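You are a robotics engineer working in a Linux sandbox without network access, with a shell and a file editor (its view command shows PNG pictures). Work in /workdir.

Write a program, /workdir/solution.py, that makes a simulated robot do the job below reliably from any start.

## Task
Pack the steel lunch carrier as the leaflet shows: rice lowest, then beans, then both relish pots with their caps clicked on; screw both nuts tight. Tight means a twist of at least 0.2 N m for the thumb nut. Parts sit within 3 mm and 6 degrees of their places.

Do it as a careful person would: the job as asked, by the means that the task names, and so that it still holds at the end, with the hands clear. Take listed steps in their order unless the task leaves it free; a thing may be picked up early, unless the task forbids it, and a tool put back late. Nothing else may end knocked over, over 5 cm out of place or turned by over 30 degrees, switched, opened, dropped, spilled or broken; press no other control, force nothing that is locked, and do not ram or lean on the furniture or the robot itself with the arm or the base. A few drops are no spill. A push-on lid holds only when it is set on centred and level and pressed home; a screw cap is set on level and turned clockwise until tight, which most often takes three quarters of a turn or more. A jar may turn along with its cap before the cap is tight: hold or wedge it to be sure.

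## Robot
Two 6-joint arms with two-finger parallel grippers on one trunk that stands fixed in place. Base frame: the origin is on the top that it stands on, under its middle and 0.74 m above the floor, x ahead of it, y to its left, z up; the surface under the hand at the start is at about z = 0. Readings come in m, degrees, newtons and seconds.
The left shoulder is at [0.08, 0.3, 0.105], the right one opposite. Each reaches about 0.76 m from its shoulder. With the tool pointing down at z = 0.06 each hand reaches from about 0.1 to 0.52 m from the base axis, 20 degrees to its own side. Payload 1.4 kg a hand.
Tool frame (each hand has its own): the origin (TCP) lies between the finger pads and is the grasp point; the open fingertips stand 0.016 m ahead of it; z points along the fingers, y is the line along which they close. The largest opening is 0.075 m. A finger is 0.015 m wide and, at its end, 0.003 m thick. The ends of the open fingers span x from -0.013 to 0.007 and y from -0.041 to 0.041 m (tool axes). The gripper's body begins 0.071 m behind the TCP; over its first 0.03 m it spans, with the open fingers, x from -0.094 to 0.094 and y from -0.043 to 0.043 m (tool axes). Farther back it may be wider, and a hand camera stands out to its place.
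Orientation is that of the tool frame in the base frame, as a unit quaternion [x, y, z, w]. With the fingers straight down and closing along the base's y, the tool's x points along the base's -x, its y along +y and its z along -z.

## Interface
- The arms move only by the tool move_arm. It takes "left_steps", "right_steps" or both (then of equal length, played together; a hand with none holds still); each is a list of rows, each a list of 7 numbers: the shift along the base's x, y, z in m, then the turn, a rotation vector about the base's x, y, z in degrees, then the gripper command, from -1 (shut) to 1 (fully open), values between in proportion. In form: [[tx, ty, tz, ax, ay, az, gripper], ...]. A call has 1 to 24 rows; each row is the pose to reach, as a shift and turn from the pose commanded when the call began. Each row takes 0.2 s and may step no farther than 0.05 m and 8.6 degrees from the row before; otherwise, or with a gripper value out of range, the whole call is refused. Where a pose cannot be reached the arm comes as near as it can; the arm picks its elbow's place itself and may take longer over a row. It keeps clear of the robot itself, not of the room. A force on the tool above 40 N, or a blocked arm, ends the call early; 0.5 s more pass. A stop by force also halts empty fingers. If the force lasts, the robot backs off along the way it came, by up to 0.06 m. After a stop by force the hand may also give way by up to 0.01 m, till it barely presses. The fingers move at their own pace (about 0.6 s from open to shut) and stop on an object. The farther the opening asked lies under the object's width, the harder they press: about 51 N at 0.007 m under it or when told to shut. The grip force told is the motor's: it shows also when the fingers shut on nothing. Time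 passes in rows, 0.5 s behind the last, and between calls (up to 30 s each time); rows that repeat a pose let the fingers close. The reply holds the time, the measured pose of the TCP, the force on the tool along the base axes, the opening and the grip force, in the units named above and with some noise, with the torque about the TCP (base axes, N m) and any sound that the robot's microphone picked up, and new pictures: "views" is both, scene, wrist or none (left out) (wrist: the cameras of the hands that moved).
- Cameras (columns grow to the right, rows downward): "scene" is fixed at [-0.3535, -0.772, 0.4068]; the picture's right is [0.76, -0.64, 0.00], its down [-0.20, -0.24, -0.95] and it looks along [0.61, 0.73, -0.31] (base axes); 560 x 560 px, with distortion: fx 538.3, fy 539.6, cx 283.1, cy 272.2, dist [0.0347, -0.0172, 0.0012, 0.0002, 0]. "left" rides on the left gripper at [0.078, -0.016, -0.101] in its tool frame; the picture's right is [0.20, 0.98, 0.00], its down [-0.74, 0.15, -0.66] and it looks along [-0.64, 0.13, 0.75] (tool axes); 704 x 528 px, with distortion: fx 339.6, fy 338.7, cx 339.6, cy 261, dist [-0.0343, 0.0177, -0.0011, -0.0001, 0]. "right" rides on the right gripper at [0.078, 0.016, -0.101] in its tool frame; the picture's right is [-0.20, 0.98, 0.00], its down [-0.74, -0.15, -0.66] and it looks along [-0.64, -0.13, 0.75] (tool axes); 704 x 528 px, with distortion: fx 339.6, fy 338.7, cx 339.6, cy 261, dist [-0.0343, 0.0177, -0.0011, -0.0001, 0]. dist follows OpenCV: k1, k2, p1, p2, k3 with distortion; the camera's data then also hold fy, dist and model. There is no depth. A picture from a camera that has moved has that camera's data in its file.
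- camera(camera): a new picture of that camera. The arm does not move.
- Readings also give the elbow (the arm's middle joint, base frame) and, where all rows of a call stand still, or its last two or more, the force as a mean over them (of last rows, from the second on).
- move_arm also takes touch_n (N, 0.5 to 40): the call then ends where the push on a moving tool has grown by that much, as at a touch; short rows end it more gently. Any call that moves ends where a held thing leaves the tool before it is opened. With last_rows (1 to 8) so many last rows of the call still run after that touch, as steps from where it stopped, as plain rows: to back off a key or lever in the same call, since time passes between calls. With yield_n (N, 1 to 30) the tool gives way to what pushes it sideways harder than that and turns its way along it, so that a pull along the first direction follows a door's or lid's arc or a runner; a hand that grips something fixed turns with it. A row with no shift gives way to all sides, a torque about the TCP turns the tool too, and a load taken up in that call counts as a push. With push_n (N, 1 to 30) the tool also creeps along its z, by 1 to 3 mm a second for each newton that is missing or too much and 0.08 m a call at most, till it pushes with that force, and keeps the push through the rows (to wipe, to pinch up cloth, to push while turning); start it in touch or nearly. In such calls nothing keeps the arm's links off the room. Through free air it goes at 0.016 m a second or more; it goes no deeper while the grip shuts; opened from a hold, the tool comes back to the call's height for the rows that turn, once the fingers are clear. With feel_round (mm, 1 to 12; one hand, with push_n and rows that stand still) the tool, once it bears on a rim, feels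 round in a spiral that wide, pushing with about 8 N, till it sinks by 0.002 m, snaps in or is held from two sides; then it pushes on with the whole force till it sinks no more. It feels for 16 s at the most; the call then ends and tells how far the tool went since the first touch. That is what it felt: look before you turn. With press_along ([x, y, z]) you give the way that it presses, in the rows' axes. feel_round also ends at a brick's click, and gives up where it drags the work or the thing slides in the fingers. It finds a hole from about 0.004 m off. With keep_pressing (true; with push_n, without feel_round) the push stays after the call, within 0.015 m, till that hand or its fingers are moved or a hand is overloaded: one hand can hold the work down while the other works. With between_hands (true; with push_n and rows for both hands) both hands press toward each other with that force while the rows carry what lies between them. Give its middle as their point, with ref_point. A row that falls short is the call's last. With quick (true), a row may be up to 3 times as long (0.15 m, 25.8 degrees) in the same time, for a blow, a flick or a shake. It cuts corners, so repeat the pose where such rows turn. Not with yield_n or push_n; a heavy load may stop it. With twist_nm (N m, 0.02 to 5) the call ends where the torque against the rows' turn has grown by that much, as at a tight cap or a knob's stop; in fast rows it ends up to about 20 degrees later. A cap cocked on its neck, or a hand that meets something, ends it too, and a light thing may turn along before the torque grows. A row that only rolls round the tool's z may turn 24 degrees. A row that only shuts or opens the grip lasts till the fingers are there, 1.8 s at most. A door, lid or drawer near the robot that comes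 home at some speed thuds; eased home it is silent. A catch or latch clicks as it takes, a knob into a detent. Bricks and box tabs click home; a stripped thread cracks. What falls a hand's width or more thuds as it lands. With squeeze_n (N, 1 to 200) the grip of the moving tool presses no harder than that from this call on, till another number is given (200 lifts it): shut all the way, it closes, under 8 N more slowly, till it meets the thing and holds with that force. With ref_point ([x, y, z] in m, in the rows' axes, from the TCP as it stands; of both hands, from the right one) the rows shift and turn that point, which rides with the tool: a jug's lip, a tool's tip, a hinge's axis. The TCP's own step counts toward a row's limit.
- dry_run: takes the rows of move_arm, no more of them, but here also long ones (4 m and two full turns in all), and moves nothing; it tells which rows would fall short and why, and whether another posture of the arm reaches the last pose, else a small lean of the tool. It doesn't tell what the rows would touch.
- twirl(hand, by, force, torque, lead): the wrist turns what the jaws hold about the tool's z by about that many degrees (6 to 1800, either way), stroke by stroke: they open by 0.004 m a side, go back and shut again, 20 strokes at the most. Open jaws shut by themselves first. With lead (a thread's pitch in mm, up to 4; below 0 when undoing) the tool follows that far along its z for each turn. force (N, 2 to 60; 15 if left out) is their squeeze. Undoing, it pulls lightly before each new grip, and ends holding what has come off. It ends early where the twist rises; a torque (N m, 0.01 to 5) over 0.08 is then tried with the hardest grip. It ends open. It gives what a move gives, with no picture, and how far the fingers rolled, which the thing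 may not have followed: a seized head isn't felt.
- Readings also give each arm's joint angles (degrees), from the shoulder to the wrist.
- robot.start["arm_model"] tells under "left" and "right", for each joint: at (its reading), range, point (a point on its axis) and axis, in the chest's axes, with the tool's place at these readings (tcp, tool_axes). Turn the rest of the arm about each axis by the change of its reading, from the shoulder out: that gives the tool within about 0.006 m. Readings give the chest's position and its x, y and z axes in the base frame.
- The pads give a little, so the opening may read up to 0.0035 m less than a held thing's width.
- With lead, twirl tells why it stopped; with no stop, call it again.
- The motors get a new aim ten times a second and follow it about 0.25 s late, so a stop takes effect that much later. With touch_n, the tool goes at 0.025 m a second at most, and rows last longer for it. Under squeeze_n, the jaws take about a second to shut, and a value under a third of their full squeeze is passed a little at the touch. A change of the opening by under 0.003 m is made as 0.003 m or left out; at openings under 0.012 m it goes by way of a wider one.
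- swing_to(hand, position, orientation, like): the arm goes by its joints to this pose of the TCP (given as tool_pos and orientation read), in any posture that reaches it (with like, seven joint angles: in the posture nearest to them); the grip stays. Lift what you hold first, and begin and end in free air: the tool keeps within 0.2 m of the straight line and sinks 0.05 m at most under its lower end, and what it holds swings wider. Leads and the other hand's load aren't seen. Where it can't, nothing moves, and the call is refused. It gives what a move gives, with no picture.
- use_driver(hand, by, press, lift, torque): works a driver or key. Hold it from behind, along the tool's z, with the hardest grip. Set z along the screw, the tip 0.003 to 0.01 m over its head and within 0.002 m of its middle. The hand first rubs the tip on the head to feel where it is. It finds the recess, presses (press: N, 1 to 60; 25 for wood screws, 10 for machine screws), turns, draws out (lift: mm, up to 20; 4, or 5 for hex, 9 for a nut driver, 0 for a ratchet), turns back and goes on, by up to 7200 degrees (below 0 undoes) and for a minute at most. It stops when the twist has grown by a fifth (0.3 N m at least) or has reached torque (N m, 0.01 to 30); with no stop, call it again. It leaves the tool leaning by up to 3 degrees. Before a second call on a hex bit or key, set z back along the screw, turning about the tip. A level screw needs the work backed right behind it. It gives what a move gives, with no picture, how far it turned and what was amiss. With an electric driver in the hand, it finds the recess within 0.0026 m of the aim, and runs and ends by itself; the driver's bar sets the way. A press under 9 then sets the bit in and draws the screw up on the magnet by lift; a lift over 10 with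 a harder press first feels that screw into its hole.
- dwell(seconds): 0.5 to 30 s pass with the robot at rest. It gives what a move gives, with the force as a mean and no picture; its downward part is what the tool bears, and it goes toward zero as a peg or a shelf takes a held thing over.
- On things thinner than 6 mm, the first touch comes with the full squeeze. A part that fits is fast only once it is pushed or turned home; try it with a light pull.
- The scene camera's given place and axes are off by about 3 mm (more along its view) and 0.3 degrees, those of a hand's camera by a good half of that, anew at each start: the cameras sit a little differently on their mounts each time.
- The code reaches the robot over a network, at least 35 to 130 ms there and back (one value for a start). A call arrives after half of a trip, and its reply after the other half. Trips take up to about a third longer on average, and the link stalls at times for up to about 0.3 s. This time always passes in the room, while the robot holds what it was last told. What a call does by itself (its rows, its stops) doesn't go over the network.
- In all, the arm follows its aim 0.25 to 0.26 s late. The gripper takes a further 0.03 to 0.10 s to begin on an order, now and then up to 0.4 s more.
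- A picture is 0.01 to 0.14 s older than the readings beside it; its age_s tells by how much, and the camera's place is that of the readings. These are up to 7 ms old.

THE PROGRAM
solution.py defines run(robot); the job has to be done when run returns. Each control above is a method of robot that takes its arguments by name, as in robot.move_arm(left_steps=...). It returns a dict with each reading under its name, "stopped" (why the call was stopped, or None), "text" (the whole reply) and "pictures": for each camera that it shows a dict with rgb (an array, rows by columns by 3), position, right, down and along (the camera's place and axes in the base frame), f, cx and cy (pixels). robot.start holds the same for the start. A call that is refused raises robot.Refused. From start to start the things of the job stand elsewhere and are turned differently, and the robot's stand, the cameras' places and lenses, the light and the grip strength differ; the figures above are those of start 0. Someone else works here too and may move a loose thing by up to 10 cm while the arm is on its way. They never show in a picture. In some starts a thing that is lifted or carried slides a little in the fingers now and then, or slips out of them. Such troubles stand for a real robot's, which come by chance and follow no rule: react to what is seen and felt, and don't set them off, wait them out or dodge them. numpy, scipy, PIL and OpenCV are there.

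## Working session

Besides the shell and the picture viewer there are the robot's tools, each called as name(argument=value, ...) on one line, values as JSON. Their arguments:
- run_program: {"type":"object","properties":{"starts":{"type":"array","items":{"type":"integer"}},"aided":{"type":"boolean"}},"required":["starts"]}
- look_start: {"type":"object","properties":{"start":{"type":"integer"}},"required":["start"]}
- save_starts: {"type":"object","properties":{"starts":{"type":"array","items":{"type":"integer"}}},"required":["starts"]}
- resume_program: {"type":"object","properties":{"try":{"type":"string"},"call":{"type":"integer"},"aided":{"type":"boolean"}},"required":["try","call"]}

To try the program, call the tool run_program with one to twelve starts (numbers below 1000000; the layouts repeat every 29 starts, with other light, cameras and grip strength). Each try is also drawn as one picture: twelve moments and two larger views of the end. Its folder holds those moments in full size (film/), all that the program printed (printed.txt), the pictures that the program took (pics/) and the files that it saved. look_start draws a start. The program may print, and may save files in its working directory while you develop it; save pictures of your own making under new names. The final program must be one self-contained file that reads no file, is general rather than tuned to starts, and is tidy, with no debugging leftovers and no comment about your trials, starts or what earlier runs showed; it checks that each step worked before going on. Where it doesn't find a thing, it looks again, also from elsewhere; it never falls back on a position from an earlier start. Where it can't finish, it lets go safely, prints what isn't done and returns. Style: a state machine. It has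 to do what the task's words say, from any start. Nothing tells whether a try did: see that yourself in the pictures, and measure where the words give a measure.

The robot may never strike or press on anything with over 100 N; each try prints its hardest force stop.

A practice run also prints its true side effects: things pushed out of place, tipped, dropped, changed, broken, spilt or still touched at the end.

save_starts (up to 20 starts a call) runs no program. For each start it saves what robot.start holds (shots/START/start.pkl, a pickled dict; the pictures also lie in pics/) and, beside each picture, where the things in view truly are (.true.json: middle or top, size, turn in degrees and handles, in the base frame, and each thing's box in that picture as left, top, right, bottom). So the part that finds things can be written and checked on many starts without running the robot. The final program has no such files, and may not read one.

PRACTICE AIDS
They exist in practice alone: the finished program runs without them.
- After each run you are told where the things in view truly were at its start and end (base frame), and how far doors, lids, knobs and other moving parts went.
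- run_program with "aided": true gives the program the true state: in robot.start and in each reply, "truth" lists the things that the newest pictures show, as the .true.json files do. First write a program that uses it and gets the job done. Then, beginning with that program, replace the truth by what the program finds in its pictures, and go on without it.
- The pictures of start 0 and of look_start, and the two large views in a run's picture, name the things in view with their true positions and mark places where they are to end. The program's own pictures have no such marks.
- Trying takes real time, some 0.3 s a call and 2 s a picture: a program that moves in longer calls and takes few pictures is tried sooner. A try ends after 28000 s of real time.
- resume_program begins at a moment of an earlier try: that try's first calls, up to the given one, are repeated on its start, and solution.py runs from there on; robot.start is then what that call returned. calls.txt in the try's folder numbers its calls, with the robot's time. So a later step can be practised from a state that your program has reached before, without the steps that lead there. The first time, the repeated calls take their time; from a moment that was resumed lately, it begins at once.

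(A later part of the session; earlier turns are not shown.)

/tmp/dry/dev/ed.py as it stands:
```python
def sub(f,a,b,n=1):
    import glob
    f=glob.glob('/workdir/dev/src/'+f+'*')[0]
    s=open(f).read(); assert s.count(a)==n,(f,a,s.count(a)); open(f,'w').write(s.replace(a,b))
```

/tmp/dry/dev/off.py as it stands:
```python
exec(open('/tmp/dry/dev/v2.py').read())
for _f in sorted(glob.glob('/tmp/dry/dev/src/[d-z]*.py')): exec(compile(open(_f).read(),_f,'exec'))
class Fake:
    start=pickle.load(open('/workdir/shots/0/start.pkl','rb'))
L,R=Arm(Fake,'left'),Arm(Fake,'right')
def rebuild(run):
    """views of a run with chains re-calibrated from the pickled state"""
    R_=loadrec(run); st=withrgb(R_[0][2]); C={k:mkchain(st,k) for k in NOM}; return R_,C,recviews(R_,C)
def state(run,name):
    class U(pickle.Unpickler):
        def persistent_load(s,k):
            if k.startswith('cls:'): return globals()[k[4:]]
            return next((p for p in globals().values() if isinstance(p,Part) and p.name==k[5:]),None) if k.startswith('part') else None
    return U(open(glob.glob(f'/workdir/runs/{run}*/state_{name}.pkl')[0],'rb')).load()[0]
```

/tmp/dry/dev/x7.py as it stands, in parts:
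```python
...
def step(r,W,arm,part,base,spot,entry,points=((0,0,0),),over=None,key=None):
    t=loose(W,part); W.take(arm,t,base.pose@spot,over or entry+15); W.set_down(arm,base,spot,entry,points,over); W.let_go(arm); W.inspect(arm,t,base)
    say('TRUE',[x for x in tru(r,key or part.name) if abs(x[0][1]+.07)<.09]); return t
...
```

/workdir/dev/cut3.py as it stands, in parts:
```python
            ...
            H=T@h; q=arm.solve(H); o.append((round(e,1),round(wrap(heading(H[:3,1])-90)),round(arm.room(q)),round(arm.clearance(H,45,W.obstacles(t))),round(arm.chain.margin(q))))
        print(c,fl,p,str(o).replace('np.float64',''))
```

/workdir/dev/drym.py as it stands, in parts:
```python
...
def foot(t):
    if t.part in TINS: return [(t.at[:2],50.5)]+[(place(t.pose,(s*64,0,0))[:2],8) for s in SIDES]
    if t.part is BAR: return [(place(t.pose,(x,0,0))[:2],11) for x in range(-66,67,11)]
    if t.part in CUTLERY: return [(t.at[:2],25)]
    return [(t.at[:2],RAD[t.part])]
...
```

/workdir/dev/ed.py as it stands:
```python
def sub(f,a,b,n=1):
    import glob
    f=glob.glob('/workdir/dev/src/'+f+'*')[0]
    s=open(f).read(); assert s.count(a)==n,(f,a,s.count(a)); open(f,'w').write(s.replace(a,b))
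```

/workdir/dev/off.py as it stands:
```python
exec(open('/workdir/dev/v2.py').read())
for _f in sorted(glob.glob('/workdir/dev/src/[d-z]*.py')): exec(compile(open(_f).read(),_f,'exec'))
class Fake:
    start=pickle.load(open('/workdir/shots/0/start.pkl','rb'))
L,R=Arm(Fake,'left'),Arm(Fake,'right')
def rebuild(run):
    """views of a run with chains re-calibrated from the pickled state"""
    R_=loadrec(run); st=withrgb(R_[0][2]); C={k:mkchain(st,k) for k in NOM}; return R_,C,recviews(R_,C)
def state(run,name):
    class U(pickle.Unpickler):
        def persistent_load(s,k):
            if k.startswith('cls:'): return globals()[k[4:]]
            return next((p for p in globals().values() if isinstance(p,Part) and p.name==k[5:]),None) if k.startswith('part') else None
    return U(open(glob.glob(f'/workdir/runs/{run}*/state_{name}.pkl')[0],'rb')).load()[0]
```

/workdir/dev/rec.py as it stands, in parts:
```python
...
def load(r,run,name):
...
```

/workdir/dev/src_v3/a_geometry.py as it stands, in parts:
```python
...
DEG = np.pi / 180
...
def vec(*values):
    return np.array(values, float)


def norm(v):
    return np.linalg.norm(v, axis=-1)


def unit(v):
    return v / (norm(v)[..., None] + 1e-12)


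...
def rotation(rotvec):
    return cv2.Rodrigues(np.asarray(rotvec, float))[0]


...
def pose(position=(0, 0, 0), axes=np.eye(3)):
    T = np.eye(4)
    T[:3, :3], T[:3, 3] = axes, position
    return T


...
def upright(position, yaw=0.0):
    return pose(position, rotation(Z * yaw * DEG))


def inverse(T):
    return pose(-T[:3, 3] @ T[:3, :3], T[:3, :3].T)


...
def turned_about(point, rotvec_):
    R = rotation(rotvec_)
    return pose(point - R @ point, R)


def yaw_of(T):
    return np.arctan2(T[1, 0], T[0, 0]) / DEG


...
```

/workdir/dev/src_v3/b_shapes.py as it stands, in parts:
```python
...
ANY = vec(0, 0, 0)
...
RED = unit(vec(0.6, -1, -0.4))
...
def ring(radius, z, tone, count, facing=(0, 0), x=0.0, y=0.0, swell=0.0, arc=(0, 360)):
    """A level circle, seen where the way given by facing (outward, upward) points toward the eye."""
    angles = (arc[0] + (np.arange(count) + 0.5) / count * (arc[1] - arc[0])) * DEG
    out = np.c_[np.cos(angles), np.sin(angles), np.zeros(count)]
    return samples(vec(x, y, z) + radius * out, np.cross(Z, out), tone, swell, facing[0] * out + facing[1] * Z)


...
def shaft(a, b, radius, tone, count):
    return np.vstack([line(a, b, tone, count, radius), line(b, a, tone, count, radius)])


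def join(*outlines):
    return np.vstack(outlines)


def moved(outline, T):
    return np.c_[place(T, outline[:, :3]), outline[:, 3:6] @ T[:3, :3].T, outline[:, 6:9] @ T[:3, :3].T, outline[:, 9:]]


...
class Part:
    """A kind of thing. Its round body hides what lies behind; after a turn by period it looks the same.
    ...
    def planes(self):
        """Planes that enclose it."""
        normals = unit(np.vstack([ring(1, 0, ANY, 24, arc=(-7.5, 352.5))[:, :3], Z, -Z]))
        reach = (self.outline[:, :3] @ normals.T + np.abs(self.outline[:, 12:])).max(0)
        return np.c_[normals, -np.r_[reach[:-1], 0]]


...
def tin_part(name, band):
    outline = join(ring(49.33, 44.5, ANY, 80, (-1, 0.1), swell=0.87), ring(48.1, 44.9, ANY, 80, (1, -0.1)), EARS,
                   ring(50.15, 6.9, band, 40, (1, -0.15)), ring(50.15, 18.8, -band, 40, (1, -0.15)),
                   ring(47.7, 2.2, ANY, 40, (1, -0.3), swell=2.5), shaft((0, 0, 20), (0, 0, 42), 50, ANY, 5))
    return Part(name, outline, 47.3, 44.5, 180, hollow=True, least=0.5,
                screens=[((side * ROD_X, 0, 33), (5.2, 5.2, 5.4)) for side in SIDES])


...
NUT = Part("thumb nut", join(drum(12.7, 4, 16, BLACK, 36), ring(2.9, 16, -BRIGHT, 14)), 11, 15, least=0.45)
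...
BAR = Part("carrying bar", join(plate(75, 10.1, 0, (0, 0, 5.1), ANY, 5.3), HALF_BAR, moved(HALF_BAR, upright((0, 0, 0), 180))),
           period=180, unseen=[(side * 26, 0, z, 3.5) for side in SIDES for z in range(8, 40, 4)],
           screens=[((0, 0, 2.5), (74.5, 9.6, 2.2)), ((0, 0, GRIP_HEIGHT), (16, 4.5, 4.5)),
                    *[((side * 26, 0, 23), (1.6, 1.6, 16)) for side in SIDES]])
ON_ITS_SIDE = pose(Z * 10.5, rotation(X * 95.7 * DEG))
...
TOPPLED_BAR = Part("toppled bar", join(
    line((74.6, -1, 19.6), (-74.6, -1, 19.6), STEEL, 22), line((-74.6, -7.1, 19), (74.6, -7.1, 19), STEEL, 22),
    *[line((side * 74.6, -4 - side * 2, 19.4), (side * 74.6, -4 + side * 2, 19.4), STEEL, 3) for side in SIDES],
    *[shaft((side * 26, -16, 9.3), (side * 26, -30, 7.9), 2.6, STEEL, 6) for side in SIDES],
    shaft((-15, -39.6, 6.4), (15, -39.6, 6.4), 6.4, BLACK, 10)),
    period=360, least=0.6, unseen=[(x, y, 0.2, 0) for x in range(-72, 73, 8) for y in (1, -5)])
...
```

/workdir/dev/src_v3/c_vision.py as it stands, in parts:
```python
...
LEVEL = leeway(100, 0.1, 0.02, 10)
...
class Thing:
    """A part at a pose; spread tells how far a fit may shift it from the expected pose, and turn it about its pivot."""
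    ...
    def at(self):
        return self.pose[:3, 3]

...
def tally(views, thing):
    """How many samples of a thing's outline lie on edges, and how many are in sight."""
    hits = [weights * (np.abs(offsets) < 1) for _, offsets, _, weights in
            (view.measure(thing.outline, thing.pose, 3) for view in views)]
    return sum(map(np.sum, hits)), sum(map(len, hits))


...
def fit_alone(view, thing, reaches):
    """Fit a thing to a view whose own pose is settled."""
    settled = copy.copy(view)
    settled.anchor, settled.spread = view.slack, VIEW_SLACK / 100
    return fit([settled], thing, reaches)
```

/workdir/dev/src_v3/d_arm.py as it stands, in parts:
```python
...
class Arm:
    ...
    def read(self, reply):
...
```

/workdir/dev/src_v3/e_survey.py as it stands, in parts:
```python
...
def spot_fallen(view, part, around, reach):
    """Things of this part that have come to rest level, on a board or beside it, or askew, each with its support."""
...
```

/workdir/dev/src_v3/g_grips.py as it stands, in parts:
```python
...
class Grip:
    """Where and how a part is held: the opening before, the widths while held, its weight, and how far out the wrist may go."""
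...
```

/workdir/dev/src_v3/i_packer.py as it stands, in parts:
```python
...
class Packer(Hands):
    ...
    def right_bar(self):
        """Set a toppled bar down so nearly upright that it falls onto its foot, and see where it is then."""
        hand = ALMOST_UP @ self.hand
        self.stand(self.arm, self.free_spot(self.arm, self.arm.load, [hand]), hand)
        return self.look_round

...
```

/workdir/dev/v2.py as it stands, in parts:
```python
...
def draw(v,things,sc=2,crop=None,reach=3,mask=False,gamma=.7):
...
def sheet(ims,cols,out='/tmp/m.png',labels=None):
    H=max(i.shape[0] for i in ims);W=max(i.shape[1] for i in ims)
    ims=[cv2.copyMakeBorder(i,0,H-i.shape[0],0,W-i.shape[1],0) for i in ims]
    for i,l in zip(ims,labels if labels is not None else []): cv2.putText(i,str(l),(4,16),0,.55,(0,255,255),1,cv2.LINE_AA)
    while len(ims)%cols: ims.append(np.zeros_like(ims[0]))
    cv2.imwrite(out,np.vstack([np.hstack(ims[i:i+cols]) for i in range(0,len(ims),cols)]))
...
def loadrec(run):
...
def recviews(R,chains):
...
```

View /tmp/m.png

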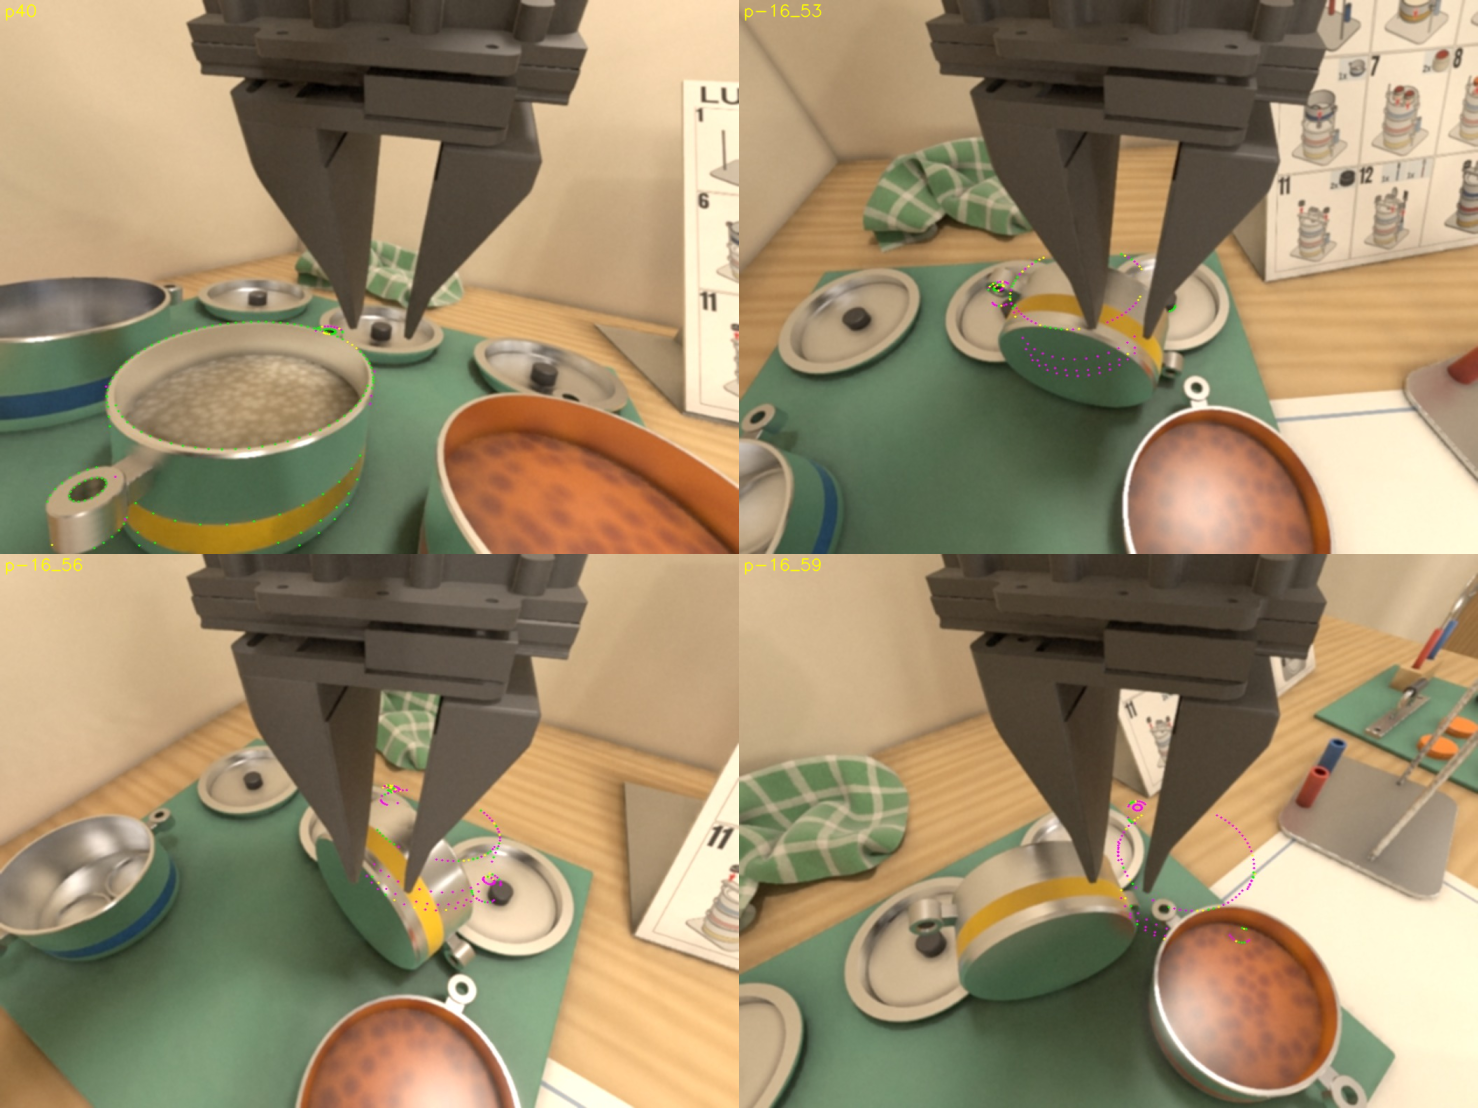

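```bash
cd /workdir/dev; cat slips.py | head -30; cat > /tmp/s.py <<'EOF'
exec(open('/workdir/dev/off.py').read())
for run,ns in (('065_start126',range(43,51)),('065_start137',(41,42,177,178,192,193,207,208))):
    R_=loadrec(run)
    for i in ns:
        k,kw,r=R_[i]; rows=kw.get('left_steps',[])
        print(run[-3:],i,k,len(rows),r.get('time_s'),r.get('left_tool_pos'),r.get('left_width'),r.get('left_contact_force'),r.get('heard'),(r.get('stopped') or '')[:40])
        if i==48: print(np.array(rows)[:9,:6]*vec(1e3,1e3,1e3,1,1,1))
EOF
python3 /tmp/s.py; grep -h "grasp .* tin" -A8 ../runs/06[5]*/log.txt ../runs/049*/log.txt | grep shut | awk '{printf "%s ",$2}'
```

```text
exec(open('/workdir/dev/off.py').read())
import re
for d in sorted(glob.glob('/workdir/runs/0[2-9]*')):
    if not os.path.exists(d+'/log.txt'): continue
    log=open(d+'/log.txt').read()
    ms=re.findall(r'TROUBLE the (.*) is not in the fingers (\d+)',log)
    if not ms or '> survey_all 0' not in log: continue
    try: R_=loadrec(os.path.basename(d))
    except Exception as e: print(d,e); continue
    for name,n in ms:
        n=int(n); k,kw,r=R_[n]; side='left' if 'left_steps' in kw else 'right'
        st=re.findall(r'> (\w+) \d+',log[:log.index(f'is not in the fingers {n}')])[-1]
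        key={'carrying bar':'bar','thumb nut':'nut'}.get(name,name)
        def tr(i0,i1):
            for i in range(i0,i1,1 if i1>i0 else -1):
                if R_[i][2].get('truth') and R_[i][2]['pictures']: return [(np.round(t['centre'],3).tolist(),t['tilt']) for t in R_[i][2]['truth'] if key in t['name'] and ('tin' not in key or 'lid' not in t['name'])]
        a,b=tr(n,0) or [],tr(n+1,len(R_)) or []
        print(os.path.basename(d),name,st,n,'tcp',r[side+'_tool_pos'],'heard',r.get('heard'),'->',[x for x in b if x not in a],'END' in log and log[log.index('END'):][:20].strip())
126 43 move_arm 2 111.7 [0.2583, 0.265, 0.0611] 0.0182 [-2.1, 1.0, -1.6] None 
126 44 move_arm 2 113.0 [0.2584, 0.2653, 0.0609] 0.0016 [-0.7, 0.3, -0.3] None 
126 45 move_arm 4 114.5 [0.2599, 0.2662, 0.0917] 0.0016 [-0.8, -0.8, -3.1] None 
126 46 dwell 0 115.7 [0.2599, 0.2662, 0.0918] 0.0016 [-0.2, 0.0, -4.0] None 
126 47 camera 0 None None None None None 
126 48 move_arm 22 118.8 [0.2967, 0.1814, 0.1771] 0.0 [0.2, 0.6, -0.6] None stopped in row 7 (left hand): the held t
[[   0.39   -0.34   14.17    0.15    0.34   -0.07]
 [   4.26   -9.23   20.97    0.06    0.44   -2.72]
 [  12.07  -24.71   34.32   -0.01    0.5    -6.97]
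 [  19.07  -41.08   47.11   -0.07    0.55  -11.23]
 [  25.16  -58.29   59.34   -0.13    0.57  -15.49]
 [  30.25  -76.29   70.97   -0.18    0.58  -19.75]
 [  34.25  -95.01   82.     -0.22    0.56  -24.03]
 [  37.07 -114.37   92.41   -0.27    0.53  -28.3 ]
 [  38.65 -134.29  102.18   -0.32    0.47  -32.58]]
126 49 move_arm 2 120.1 [0.2966, 0.181, 0.1771] 0.0179 [-0.9, 0.3, -0.4] None 
126 50 move_arm 4 121.6 [0.2971, 0.181, 0.2017] 0.0179 [-1.0, 1.2, -0.4] None 
137 41 move_arm 2 96.4 [0.2171, 0.2589, 0.0683] 0.0031 [-0.9, -1.1, 0.1] None 
137 42 move_arm 5 98.2 [0.2184, 0.2608, 0.0987] 0.0 [-0.9, -0.7, -2.3] None stopped in row 5 (left hand): the held t
137 177 move_arm 2 301.6 [0.1848, 0.4079, 0.0655] 0.0012 [-0.8, -0.4, -0.6] None 
137 178 move_arm 4 302.8 [0.1895, 0.4096, 0.0964] 0.0 [0.7, 0.6, -0.5] None stopped in row 4 (left hand): the held t
137 192 move_arm 2 328.9 [0.186, 0.4082, 0.0649] 0.001 [-0.9, -0.1, 1.8] None 
137 193 move_arm 5 330.5 [0.1899, 0.411, 0.0974] 0.0 [-0.3, 0.0, -1.2] None stopped in row 5 (left hand): the held t
137 207 move_arm 2 354.2 [0.1843, 0.4096, 0.0656] 0.018 [0.1, 0.4, 0.3] None 
137 208 move_arm 2 355.2 [0.1861, 0.4072, 0.0648] 0.018 [-0.6, 0.7, 1.7] None 
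1.6 2.9 1.4 1.0 3.0 1.5 0.9 3.0 1.4 1.4 3.0 1.5 0.9 2.9 1.6 1.0 3.0 1.6 1.2 3.0 1.7 1.3 2.9 1.7 1.5 2.9 1.4 1.4 3.1 1.4 1.5 1.2 1.0 1.0 2.9 1.7 1.4 2.9 2.9 1.9 1.6 3.2 1.4 1.1 3.0 1.5 1.0 3.0 1.6 1.2 2.8 1.6 1.2 3.0 1.5 1.2 1.6 1.6 1.6 3.0 1.5 1.5 1.2 3.0 1.5 1.3 3.2 1.8 1.0 
```

```bash
cd /workdir/dev; f(){ sed -n "/===== $2/,/===== $3/p" ../runs/065_start$1/log.txt | grep -v "^clock\|== state\|    nb \|  feel" | sed 's/np.float64//g' | cut -c1-${4:-140}; }; f 129 "carrying bar" "left thumb" | head -90
```

```text
===== carrying bar
> start_over 333
> choose 334
  suited [(5.5, 28), (5.5, 35), ((5.2), 20)]
  grasp carrying bar 8.58 [ 307.61 -290.82    7.91] pitch 28.0 yaw 88.3
> pick 334
   loose 0.84 [-0.11 -1.12 -0.    0.   -0.   -0.18] [0.03 0.28 0.1  0.07 0.25 0.01]
  shut 13.1 55.0 [ 0.04 -0.05  0.11 -0.11  0.17 -0.04]
   load [0.86, 0.81] 4 [-0.52  0.49  0.31  0.01  0.34  0.02] 13.1
> carry 344
  carry 8.86
   load [0.8, 0.76] 4 [-0.29  0.11  0.13  0.12  0.28  0.14] 13.1
   carrier 0.69 150 [-0.02  0.11 -0.11] [ 0.09 -0.49 -1.16  0.16  0.1   0.23] n=150 on=0.75 off=0.14
   carrier 0.56 155 [ 0.82  0.12 -1.1 ] [-0.12 -0.02 -0.61 -0.08 -0.14  0.02] n=155 on=0.74 off=0.12
   base [ 0.01 -0.09 -0.   -0.    0.   -0.04]
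> line_up 347
   load [0.74, 0.73] 4 [-0.11 -0.07  0.05 -0.03  0.24  0.03] 13.1
   carrier 0.57 243 [-0.14  0.13  0.03] [ 0.65 -0.58 -0.17 -0.1   0.66 -0.13] n=243 on=0.60 off=0.19
   carrier 0.43 239 [0.11 0.66 0.17] [-0.02 -0.09 -0.82  0.08  0.12  0.  ] n=239 on=0.58 off=0.17
   base [ 0.51  0.07  0.   -0.    0.   -0.07]
  set [ 0.37  0.09  0.05  0.53  0.09 -0.04]
> lower 355
  down 6.0 [ 1.27  1.49 10.2   1.43  1.45 13.43] [-0.7 -0.4  6.1]
TROUBLE the carrying bar does not go in 356
> back_off 356
> carry 357
  carry 8.87
   load [0.72, 0.77] 4 [-0.27 -1.33 -0.02 -1.86  0.59 -0.28] 13.1
   carrier 0.71 150 [ 0.13 -0.01 -0.02] [-0.57  0.05 -1.09  0.03 -0.08  0.09] n=150 on=0.78 off=0.16
   carrier 0.6 153 [ 0.92 -0.19 -0.37] [-0.13  0.03 -0.9  -0.05 -0.15  0.01] n=153 on=0.78 off=0.15
   base [-0.02 -0.05 -0.   -0.   -0.   -0.02]
> line_up 360
   load [0.86, 0.81] 4 [-0.09 -0.04  0.03 -0.01  0.16  0.05] 13.1
   carrier 0.63 200 [0.13 0.08 0.02] [-0.58 -0.34 -0.39 -0.04 -0.08  0.02] n=200 on=0.67 off=0.19
   carrier 0.5 207 [0.68 0.38 0.01] [-0.1  -0.05 -0.38 -0.03 -0.1   0.01] n=207 on=0.65 off=0.18
   base [ 0.04 -0.03 -0.   -0.    0.   -0.  ]
  set [-0.23 -0.02 -0.01 -0.08 -0.02 -0.02]
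> lower 366
  down 6.0 [ 1.14  1.9  10.22  1.25  1.86 13.77] [ 0.6 -0.8  6.8]
TROUBLE the carrying bar does not go in 367
> back_off 367
> seek_carrier 368
TROUBLE the carrier was not found 368
> carry 368
  carry 8.86
   load [0.71, 0.69] 4 [-0.65 -0.01 -0.12 -0.21  0.3   0.26] 13.1
   carrier 0.71 150 [ 0.05  0.03 -0.03] [-0.23 -0.16 -0.77  0.03 -0.07  0.09] n=150 on=0.77 off=0.14
   carrier 0.58 150 [ 0.55  0.06 -0.32] [-0.08 -0.01 -0.61 -0.04 -0.14  0.01] n=150 on=0.76 off=0.14
   base [-0.01 -0.02 -0.   -0.   -0.   -0.01]
> line_up 371
   load [0.7, 0.75] 4 [-0.44 -2.93  0.37 -3.3   1.82 -0.55] 13.1
   carrier 0.67 179 [0.08 0.05 0.04] [-0.37 -0.22 -0.32 -0.03 -0.07 -0.05] n=179 on=0.72 off=0.18
   carrier 0.53 183 [0.32 0.23 0.11] [-0.05 -0.03 -0.33 -0.02 -0.09  0.  ] n=183 on=0.70 off=0.17
   base [ 0.02  0.   -0.   -0.    0.    0.01]
  set [0.08 0.48 0.1  0.02 0.47 0.14]
> lower 381
  down 6.0 [ 2.88  4.1   9.9   2.52  4.01 14.56] [-0.7 -0.7  5.7]
TROUBLE the carrying bar does not go in 382
> back_off 382
> carry 383
  carry 8.86
   load [0.65, 0.68] 4 [-1.82 -0.22 -0.93 -1.7   2.17  0.32] 13.1
   carrier 0.64 117 [ 0.02  0.01 -0.02] [-0.09 -0.02 -0.73  0.07 -0.06  0.05] n=117 on=0.70 off=0.13
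   carrier 0.52 116 [ 0.24 -0.04 -0.3 ] [-0.03  0.01 -0.66  0.04 -0.09  0.  ] n=116 on=0.71 off=0.13
   base [ 0.04 -0.04 -0.    0.    0.   -0.03]
> line_up 386
   load [0.72, 0.63] 4 [-0.05 -0.02  0.08 -0.2   0.16 -0.19] 13.1
   carrier 0.66 177 [ 0.06 -0.01  0.03] [-0.26  0.03 -0.64  0.05 -0.13 -0.03] n=177 on=0.70 off=0.20
   carrier 0.54 176 [ 0.22 -0.03  0.08] [-0.03  0.   -0.67  0.06 -0.13  0.  ] n=176 on=0.70 off=0.20
   base [-0.01  0.01  0.   -0.   -0.   -0.01]
  set [ 0.35 -0.04 -0.09  0.16 -0.04  0.01]
> lower 392
  down 6.0 [-0.01 -0.77 -0.11  0.36 -0.77  0.02] [ 1.3 -0.2  0.2]
  push [-0.28 -0.78 -0.21  0.32 -0.78  0.3 ] [ 1.1 -0.6  1.2]
  down 0 [-0.28 -0.78 -0.21  0.32 -0.78  0.3 ] [ 1.1 -0.6  1.2]
> release 394
> inspect 397
   carrier 0.67 125 [-0.02 -0.03  0.01] [ 0.07  0.14 -0.5   0.11 -0.13 -0.04] n=125 on=0.73 off=0.14
   carrier 0.56 126 [-0.18 -0.12 -1.12] [ 0.02  0.02 -0.57  0.13 -0.12  0.  ] n=126 on=0.75 off=0.14
   base [-0.18  0.02 -0.   -0.   -0.    0.07]
  PLACED carrying bar [0.85, 0.69, 0.32] [-1.04 -0.17 -0.11  0.02  0.41 -0.17] ('TRUE', array([ -1.3,  -0.9, 150. ]), 0, 0)
> next_step 399
===== left thumb nut
```

```bash
cd /workdir/dev; f(){ sed -n "/===== $2/,/===== $3/p" ../runs/065_start$1/log.txt | grep -v "^clock\|== state\|    nb \|  feel\|   carrier 0\.[0-9]* .* n=.*XX" | sed 's/np.float64//g' | cut -c1-${4:-140}; }; f 134 "cap of the left" "cap of the right" 190 | head -30; f 134 "fork" "zzz" 120 | grep -v "   carrier\|   base" | head -50
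```

```text
===== cap of the left relish pot
> start_over 238
> choose 238
  suited [(5.5, 32), ((5.3), 26), ((1.6), 3), ((-0.3), 8)]
  # 239 dry_run {'every row is in reach': ''}
  grasp cap 8.62 [ 221.06 -246.1     7.98] pitch 32.0 yaw 85.74
> pick 239
   loose 0.0 [0. 0. 0. 0. 0. 0.] [0. 0. 0. 0. 0. 0.]
TROUBLE the cap is not where it was 242
> seek 242
> look_round 242
  seen cap 1.0 (array([ 165.13, -295.07,    6.62]), (90.4152345022413), (16.567359157119427))
  seen cap 1.0 (array([ 165.  , -294.93,    7.39]), (1.8626563828775007), (16.04235607914527))
> start_over 245
> choose 245
  suited [(5.5, 32), ((5.3), 26), ((1.6), 3), ((-0.3), 8)]
  # 246 dry_run {'every row is in reach': ''}
  grasp cap 3.47 [ 165.   -294.93    7.39] pitch 26.0 yaw -20.06
> pick 246
   loose 1.0 [ -0.18   0.56   0.2    8.27 -11.64  -0.86] [ 0.03 -0.08 -0.05 -0.14  0.19  0.  ]
  # 250 move_arm {'right hand out of reach, approached as far as the arm can': "row 4 (row 4: the arm would meet the robot's body; short by 0.004 m and 4.0 degrees)"}
TROUBLE the right arm was stopped on its way 250
> start_over 250
> choose 250
  suited [(5.5, 32), ((5.3), 26), ((1.6), 3), ((-0.3), 8)]
  # 251 dry_run {'every row is in reach': ''}
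  grasp cap 6.28 [ 164.82 -294.37    7.59] pitch 0.0 yaw -30.03
  spot 48 3 8.69 [ 240. -370.    8.]
> pick 251
   loose 0.98 [-0.44  0.85  0.5   1.19  0.14 -0.59] [ 0.06 -0.12 -0.13 -0.04 -0.01  0.  ]
===== fork
> start_over 872
> choose 872
  suited [(5.5, 22), (5.5, 30), ((4.8), 15), ((0.2), 8)]
  grasp fork 8.65 [ 323.27 -426.5     8.01] pitch 22.0 yaw -101.69
> pick 872
   loose 0.7 [ 0.99  0.64  0.    0.    0.   12.3 ] [-0.25 -0.16 -0.35 -0.02 -0.1  -0.03]
  shut 1.0 59.8 [ 0.83 -0.95 -0.02 -0.21 -0.16 -0.06]
   load [0.88, 0.82] 2 [-0.2   0.93  0.09  0.37  0.04 -0.  ] 1.0
> carry 883
  carry 8.61
   load [0.92, 0.8] 2 [-0.29 -0.11  0.22 -0.05  0.23  0.  ] 1.0
> line_up 887
  set [-0.37  0.04 -0.67]
> lower 894
  down 27.4 [ 1.72  0.89 13.02] [ 2.7 -0.5  8.6]
TROUBLE the fork does not go in 895
> back_off 895
> carry 896
  carry 8.16
   load [0.93, 0.89] 2 [-0.11 -0.07  0.09 -0.02  0.08 -0.01] 1.0
> line_up 899
  set [-0.25 -0.01  0.11]
> lower 904
  down 27.4 [ 1.03  1.55 13.11] [ 2.1 -0.2  7.8]
TROUBLE the fork does not go in 905
> back_off 905
> seek_carrier 906
  find carrier 0.76 [-0.79  0.    0.03 -0.02  0.07 -0.15]
> carry 909
  carry 8.14
   load [0.9, 0.8] 2 [-0.01 -0.09 -0.37  0.04  0.   -0.  ] 1.0
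> line_up 912
  set [ 0.1  -0.35  0.35]
> lower 915
  down 27.4 [-1.53 -0.7   0.23] [-3.9 -1.9 -1.7]
  down 11.4 [-1.8  -0.62 -0.06] [2.8 0.8 0.7]
  push [-1.87 -0.21  1.91] [2.3 0.9 3.2]
  push [-1.88 -0.78  1.7 ] [ 0.6 -0.2  3. ]
  push [-2.42 -1.38  1.21] [-0.1 -0.4  7.7]
  down 0 [-2.42 -1.38  1.21] [-0.1 -0.4  7.7]
> release 920
> inspect 923
  PLACED fork [0.75, 0.59, 0.62] [ 0.55  0.16  0.3  -0.54 -0.7   1.4 ] ('TRUE', array([31.1, 71.6,  6. ]), 0, 0)
> next_step 925
> finish 925
> report 926
END []
```

```bash
cd /workdir/dev; f(){ sed -n "/===== $2/,/===== $3/p" ../runs/065_start$1/log.txt | grep -v "^clock\|== state\|    nb \|   carrier\|   base\|   stroke" | sed 's/np.float64//g' | cut -c1-${4:-140}; }; f 136 "left thumb" "right thumb" 120 | head -64; f 135 "bean tin" "lid of the bean" 150 | head -22
```

```text
===== left thumb nut
> start_over 361
> choose 361
  suited [(5.5, 20), (5.5, 16), (5.5, 24), ((2.3), 12)]
  grasp thumb nut 8.92 [ 235.17 -404.81    7.96] pitch 20.0 yaw -45.34
> pick 361
   loose 0.82 [-0.45  0.44 -0.    0.   -0.   -0.02] [ 0.11 -0.11  0.26 -0.1  -0.05  0.  ]
  shut 25.6 25.7 [-0.77  0.15 -2.04  0.02  0.18  0.2 ]
   load [1.06, 1.0] 2 [0.15 0.06 0.   0.04 0.04 0.03] 25.6
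> carry 370
TROUBLE the hand has no room to turn the nut 370
> start_over 370
> put_back 370
> choose 376
  suited [(5.5, 20), (5.5, 16), (5.5, 24), ((2.3), 12)]
  grasp thumb nut 8.89 [ 234.41 -404.8     7.96] pitch 20.0 yaw -53.34
> pick 376
   loose 0.85 [-0.15  0.24  0.    0.    0.    0.07] [ 0.04 -0.06 -0.17 -0.04  0.01 -0.  ]
  shut 25.9 26.8 [-0.28 -0.39  0.16  0.16  0.04 -0.12]
   load [0.98, 1.0] 2 [ 0.61 -0.46 -0.8   0.35  0.37  0.01] 25.9
> carry 384
  carry 0
   load [1.06, 1.0] 2 [-0.01  0.01  0.    0.03  0.    0.01] 25.9
> line_up 388
  set [-0.36  0.23 -0.57]
> lower 389
  push [-0.18  0.68  3.52] [0.  1.3 3. ]
  feel 0.17 [-0.21  0.59  3.6 ] [-1.8 -2.7  0.7]
  feel 0.42 [-0.41  0.45  3.71] [ 0.7 -1.6  1.1]
  feel 0.67 [-0.57 -0.65  3.38] [1.4 2.  4. ]
  feel 0.92 [-0.15 -0.31  3.29] [-1.8 -0.9 -0.8]
  feel 1.17 [-0.57 -0.14  3.45] [-1.6 -1.5  0.4]
  feel 1.42 [-1.17  0.24  3.43] [2.2 0.3 2.5]
  feel 1.67 [-1.25 -1.83  3.47] [0.8 1.7 4.3]
  feel 1.92 [-0.27 -2.63  3.39] [-2.6 -0.8  0.7]
  feel 2.17 [0.37 0.23 3.39] [-0.8 -1.7  0.4]
  feel 2.42 [-0.55  0.65  3.45] [1.7 0.7 3.6]
  feel 2.67 [-1.26 -2.3   3.28] [0.4 0.1 1.7]
  feel 2.92 [-0.19 -2.46  3.28] [-1.9 -1.3  0.6]
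  push [-0.58 -2.61  3.38] [2.3 0.5 4.7]
  push [-0.47 -2.86  2.97] [0.5 1.5 7.7]
  down 0 [-0.47 -2.86  2.97] [0.5 1.5 7.7]
TROUBLE the left thumb nut does not go home 404
> back_off 404
> carry 405
  carry 0
   load [1.06, 1.0] 2 [0.02 0.01 0.   0.03 0.   0.  ] 25.9
> line_up 408
  set [-0.11  0.33  0.61]
> lower 409
  push [-0.55  0.54 -0.6 ] [0.7 1.4 1.1]
  down 0 [-0.55  0.54 -0.6 ] [0.7 1.4 1.1]
> run_nut_down 410
  run down (115, -5) 162.0 16
> release 473
> inspect 476
  PLACED left thumb nut [0.76, 0.63, 0.18] [-0.59  0.26 -1.3  -0.09 -0.34  0.01] ('TRUE', array([-64.8,  -0. , 156. ]), 
> next_step 478
===== right thumb nut
===== bean tin
> start_over 89
> choose 89
  suited [(5.5, 28), (5.5, 28), (5.5, 28), (5.5, 34), (5.5, 34)]
  grasp bean tin 8.65 [201.98 185.23   7.96] pitch 28.0 yaw 27.39
> pick 89
   loose 0.65 [-0.02  0.23  0.   -0.01  0.01 -3.  ] [ 0.   -0.06 -0.76  0.71 -0.52  0.06]
   ears [(0.74, -18), (0.76, -12), (0.15, 0)]
TROUBLE the ears of the bean tin are not where they were 92
> start_over 92
> choose 92
  suited [(5.5, 28), (5.5, 28), (5.5, 28), (5.5, 34), (5.5, 34)]
  grasp bean tin 8.81 [201.66 185.5    7.97] pitch 28.0 yaw -12.56
> pick 92
   loose 0.73 [ 1.06  0.37  0.   -0.    0.01  0.42] [-0.27 -0.09 -0.82  0.29 -0.72 -0.01]
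   ears [(0.63, 0)]
  shut 1.7 51.1 [ 0.27  0.14 -0.58 -0.12 -0.08  0.14]
   load [0.86, 0.81] 2 [-0.69 -1.07  0.06 -0.31  0.23  0.04] 1.7
> carry 100
  carry 8.88
   load [0.79, 0.75] 2 [-0.18  0.15  0.07 -0.01  0.09 -0.08] 1.7
> line_up 103
```

```bash
cd /workdir/dev; timeout 500 python3 slips.py | cut -c1-210; grep -l "not in the fingers" ../runs/045*/printed.txt | while read f; do echo $f; head -3 $f | cut -c1-100; done; ls -d ../runs/0[2-9]* | wc -l
```

```text
034_start7 rice tin lower 54 tcp [0.1782, -0.108, 0.1691] heard None -> [([0.247, -0.081, 0.029], 0)] END ['rice tin', 'li
035_start7 carrying bar pick 331 tcp [0.3395, -0.2752, 0.0822] heard None -> [([0.338, -0.266, 0.032], 0)] END []
037_start2 lid pick 338 tcp [0.358, 0.1829, 0.0601] heard None -> [([0.362, 0.184, 0.015], 0)] END []
039_start22 lid pick 131 tcp [0.3621, 0.3138, 0.0598] heard None -> [([0.364, 0.312, 0.015], 0)] END ['left thumb nut
041_start38 rice tin lower 60 tcp [0.2018, -0.1025, 0.0842] heard None -> [([0.245, -0.083, 0.029], 0)] END ['rice tin', 'li
041_start49 carrying bar carry 346 tcp [0.3027, -0.1913, 0.1931] heard thud -> [([0.302, -0.204, 0.032], 0)] END []
044_start62 lid carry 337 tcp [0.3887, 0.3827, 0.0861] heard None -> [([0.38, 0.417, 0.015], 0)] END []
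044_start62 carrying bar pick 381 tcp [0.2903, -0.2732, 0.084] heard None -> [([0.291, -0.266, 0.032], 0)] END []
044_start73 lid pick 146 tcp [0.3612, 0.3151, 0.0598] heard None -> [([0.362, 0.315, 0.015], 0)] END []
044_start75 lid pick 73 tcp [0.362, 0.4427, 0.0568] heard None -> [([0.363, 0.442, 0.015], 0)] END []
046_start112 rice tin carry 43 tcp [0.2349, 0.2264, 0.1426] heard None -> [([0.218, 0.283, 0.031], 0)] END []
046_start112 carrying bar carry 365 tcp [0.3026, -0.2516, 0.1166] heard None -> [([0.294, -0.271, 0.032], 0)] END []
049_start114 lid carry 85 tcp [0.4148, 0.3488, 0.1076] heard None -> [([0.403, 0.377, 0.023], 11)] END ['lid of the ric
049_start120 lid carry 305 tcp [0.4125, 0.3087, 0.1047] heard None -> [([0.409, 0.333, 0.015], 0)] END []
049_start120 carrying bar carry 343 tcp [0.2953, -0.2137, 0.1355] heard None -> [([0.296, -0.237, 0.032], 0)] END []
049_start121 thumb nut run_nut_down 427 tcp [0.2479, -0.0137, 0.1866] heard None -> [([0.308, -0.031, 0.014], 0)] END ['left thumb nut
049_start122 lid carry 79 tcp [0.4207, 0.3032, 0.1153] heard None -> [([0.434, 0.333, 0.021], 18)] END ['lid of the ric
065_start126 rice tin carry 48 tcp [0.2967, 0.1814, 0.1771] heard None -> [([0.352, 0.249, 0.058], 89)] END ['rice tin', 'li
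065_start131 carrying bar pick 352 tcp [0.2937, -0.2807, 0.0809] heard None -> [] END []
065_start137 rice tin pick 42 tcp [0.2184, 0.2608, 0.0987] heard None -> [([0.207, 0.305, 0.031], 0)] END []
065_start137 relish tin pick 178 tcp [0.1895, 0.4096, 0.0964] heard None -> [([0.208, 0.445, 0.031], 0)] END []
065_start137 relish tin pick 193 tcp [0.1899, 0.411, 0.0974] heard None -> [([0.211, 0.443, 0.031], 0)] END []
../runs/045_start104/printed.txt
rice tin: the rice tin does not sit in its place
cap of the right relish pot: the cap of the right relish pot does not go home
cap of the right relish pot: the cap of the right relish pot does not go home
../runs/045_start107/printed.txt
rice tin: the rice tin is not in the fingers
The lunch carrier is packed.
../runs/045_start112/printed.txt
lid of the rice tin: the lid is not in the fingers
bean tin: the bean tin is not in the fingers
bean tin: the bean tin is not in the fingers
127
```

```bash
cd /workdir/dev; cat > /tmp/e.py <<'EOF'
from ed import sub
sub('b_','''    screens are boxes, as middle and half size, in its other pieces that hide things.
''','''    screens are boxes, as middle and half size, in its other pieces that hide things.
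    A toppled part has a righting: the motion after which it would fall onto its foot.
''')
sub('b_','''    screens: tuple = ()

''','''    screens: tuple = ()
    righting: np.ndarray = None

''')
sub('b_','''def cutlery_part(''','''def toppled_tin(name, band):
    """A tin on its side, like a wheel."""
    on_its_side = pose((0, 22.5, 50.2), rotation(X * 90 * DEG))
    outline = join(ring(50.15, 6.9, band, 40, (1, 0)), ring(50.15, 18.8, -band, 40, (1, 0)),
                   ring(49.33, 44.5, ANY, 40, (1, 0), swell=-0.87), ring(47.7, 2.2, ANY, 40, (1, 0), swell=2.5),
                   ring(49.33, 44.5, ANY, 40, (-0.3, 1), swell=0.87), ring(47.7, 2.2, ANY, 40, (-0.3, -1), swell=-2.5),
                   shaft((0, 0, 4), (0, 0, 42), 50, ANY, 6))
    return Part(f"toppled {name}", moved(outline, on_its_side), period=360, least=0.5,
                righting=turned_about(-Y * 48, X * 55 * DEG) @ inverse(on_its_side))


def cutlery_part(''')
sub('b_','''RICE = tin_part("rice tin", unit(vec(1, 0.3, -1)))
BEANS = tin_part("bean tin", RED)
RELISH = tin_part("relish tin", unit(vec(-0.3, -1, 0.7)))
TINS = (RICE, BEANS, RELISH)
''','''BANDS = {"rice tin": unit(vec(1, 0.3, -1)), "bean tin": RED, "relish tin": unit(vec(-0.3, -1, 0.7))}
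RICE, BEANS, RELISH = TINS = tuple(itertools.starmap(tin_part, BANDS.items()))
TOPPLED_TINS = tuple(itertools.starmap(toppled_tin, BANDS.items()))
''')
sub('b_','''ON_ITS_SIDE = pose(Z * 10.5, rotation(X * 95.7 * DEG))
ALMOST_UP = pose(Z * 4, rotation(X * 25 * DEG)) @ inverse(ON_ITS_SIDE)
''','')
sub('b_','''for y in (1, -5)])
BARS = (BAR, TOPPLED_BAR)
''','''for y in (1, -5)],
    righting=turned_about(-Y * 10, X * 25 * DEG) @ inverse(pose(Z * 10.5, rotation(X * 95.7 * DEG))))
TOPPLED = dict(zip((BAR, *TINS), (TOPPLED_BAR, *TOPPLED_TINS)))
''')
sub('b_','''

# ---------------------------------------------------------------- the hand
''','''

def forms(part):
    """A part as it stands, and as it lies toppled if it can."""
    return next((pair for pair in TOPPLED.items() if part in pair), (part,))


# ---------------------------------------------------------------- the hand
''')
sub('g_','''         NUT: Grip(''','''         **{tin: Grip([(Z * 92, 0), (Z * 92, 180)], 80, (0, 12, 24, -12), 72, (40, 50), 2) for tin in TOPPLED_TINS},
         NUT: Grip(''')
sub('h_','''        parts = BARS if thing.part in BARS else [thing.part]
        found = [(quality, seen) for part in parts for quality, seen in spot_fallen(view, part, around, reach)
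                 if all(norm(seen.at - other.at) > (60 if thing.part in TINS else 20) for other in others)]''',
'''        parts = forms(thing.part)
        found = [(quality, seen) for part in parts for quality, seen in spot_fallen(view, part, around, reach)
                 if all(norm(seen.at - other.at) > (60 if parts[0] in TINS else 20) for other in others)]''')
sub('h_','''        planes = thing.part.planes[:-2]
''','''        planes = np.min([form.planes[:-2] for form in forms(thing.part)], axis=0)
''')
sub('h_','''True) > thing.part.radius]''','''True) > forms(thing.part)[0].radius]''')
sub('i_','''self.put_aside, self.right_bar)''','''self.put_aside, self.stand_up)''')
sub('i_','''if t.part is step.part and t not in self.packed]''','''if t.part in forms(step.part) and t not in self.packed]''')
sub('i_','''        if part is TOPPLED_BAR:
            hands''','''        if part in TOPPLED.values():
            hands''')
sub('i_','''return self.right_bar if thing.part is TOPPLED_BAR else self.carry''','''return self.stand_up if thing.part in TOPPLED.values() else self.carry''')
sub('i_','''    def right_bar(self):
        """Set a toppled bar down so nearly upright that it falls onto its foot, and see where it is then."""
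        hand = ALMOST_UP @ self.hand''','''    def stand_up(self):
        """Set a toppled thing down so nearly upright that it falls onto its foot, and see where it is then."""
        hand = self.arm.load.part.righting @ self.hand''')
sub('e_','LEVEL, 0.05)','LEVEL, 0.12)')
EOF
PYTHONPATH=. python3 /tmp/e.py
cat > tt.py <<'EOF'
exec(open('/workdir/dev/off.py').read())
say=lambda *a,**k:None; drawn=lambda *a:None
R_=loadrec('065_start126'); W=state('065_start126','s0'); arm=W.left
keep=[(k,kw,r if 50<=i<=90 else dict(r,pictures={})) for i,(k,kw,r) in enumerate(R_)]
V=recviews(keep,{'left':arm.chain}); ims=[];lab=[]; part=TOPPLED[RICE]
t0=time.time(); f=spot_fallen(V[0],part,upright((297,230,8)),120); print(time.time()-t0,[(round(q,2),t.at.round(),round(yaw_of(t.pose))) for q,t in sorted(f,key=lambda o:-o[0])[:4]])
T=max(f,key=lambda o:o[0])[1].pose
for v in V:
    t=Thing(part,T,LEVEL)
    q=fit_alone(v,t,(12,9,6,4,3,2,2)); print(v.n,round(q,2),t.at,round(yaw_of(t.pose),1),tally([v],t)[1])
    if tally([v],t)[1]>30: ims.append(draw(v,[t],2,560)); lab.append(v.n)
sheet(ims[:6],3,labels=lab)
EOF
python3 tt.py | sed 's/np.float64//g'
```

```text
15.604193449020386 [((0.77), array([352., 251.,   7.]), 72), ((0.67), array([350., 251.,   8.]), 72), ((0.57), array([354., 250.,   0.]), 73), ((0.34), array([406., 353.,   0.]), -88)]
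53 0.77 [351.77 251.32   6.95] 72.4 104
56 0.77 [351.8  251.58   6.95] 72.5 85
59 0.82 [352.02 252.35   6.95] 72.3 110
62 0.56 [351.78 252.68   6.94] 72.3 58
65 0.29 [352.5  252.77   6.95] 74.0 25
68 0.68 [352.77 253.19   6.94] 72.1 82
71 0.26 [351.65 250.45   6.95] 76.0 33
74 0.6 [351.25 250.8    6.95] 71.5 66
77 0.72 [352.2  253.34   6.94] 72.0 75
80 0.73 [351.62 251.59   6.94] 72.5 116
83 0.65 [351.7  252.06   6.95] 73.8 83
```

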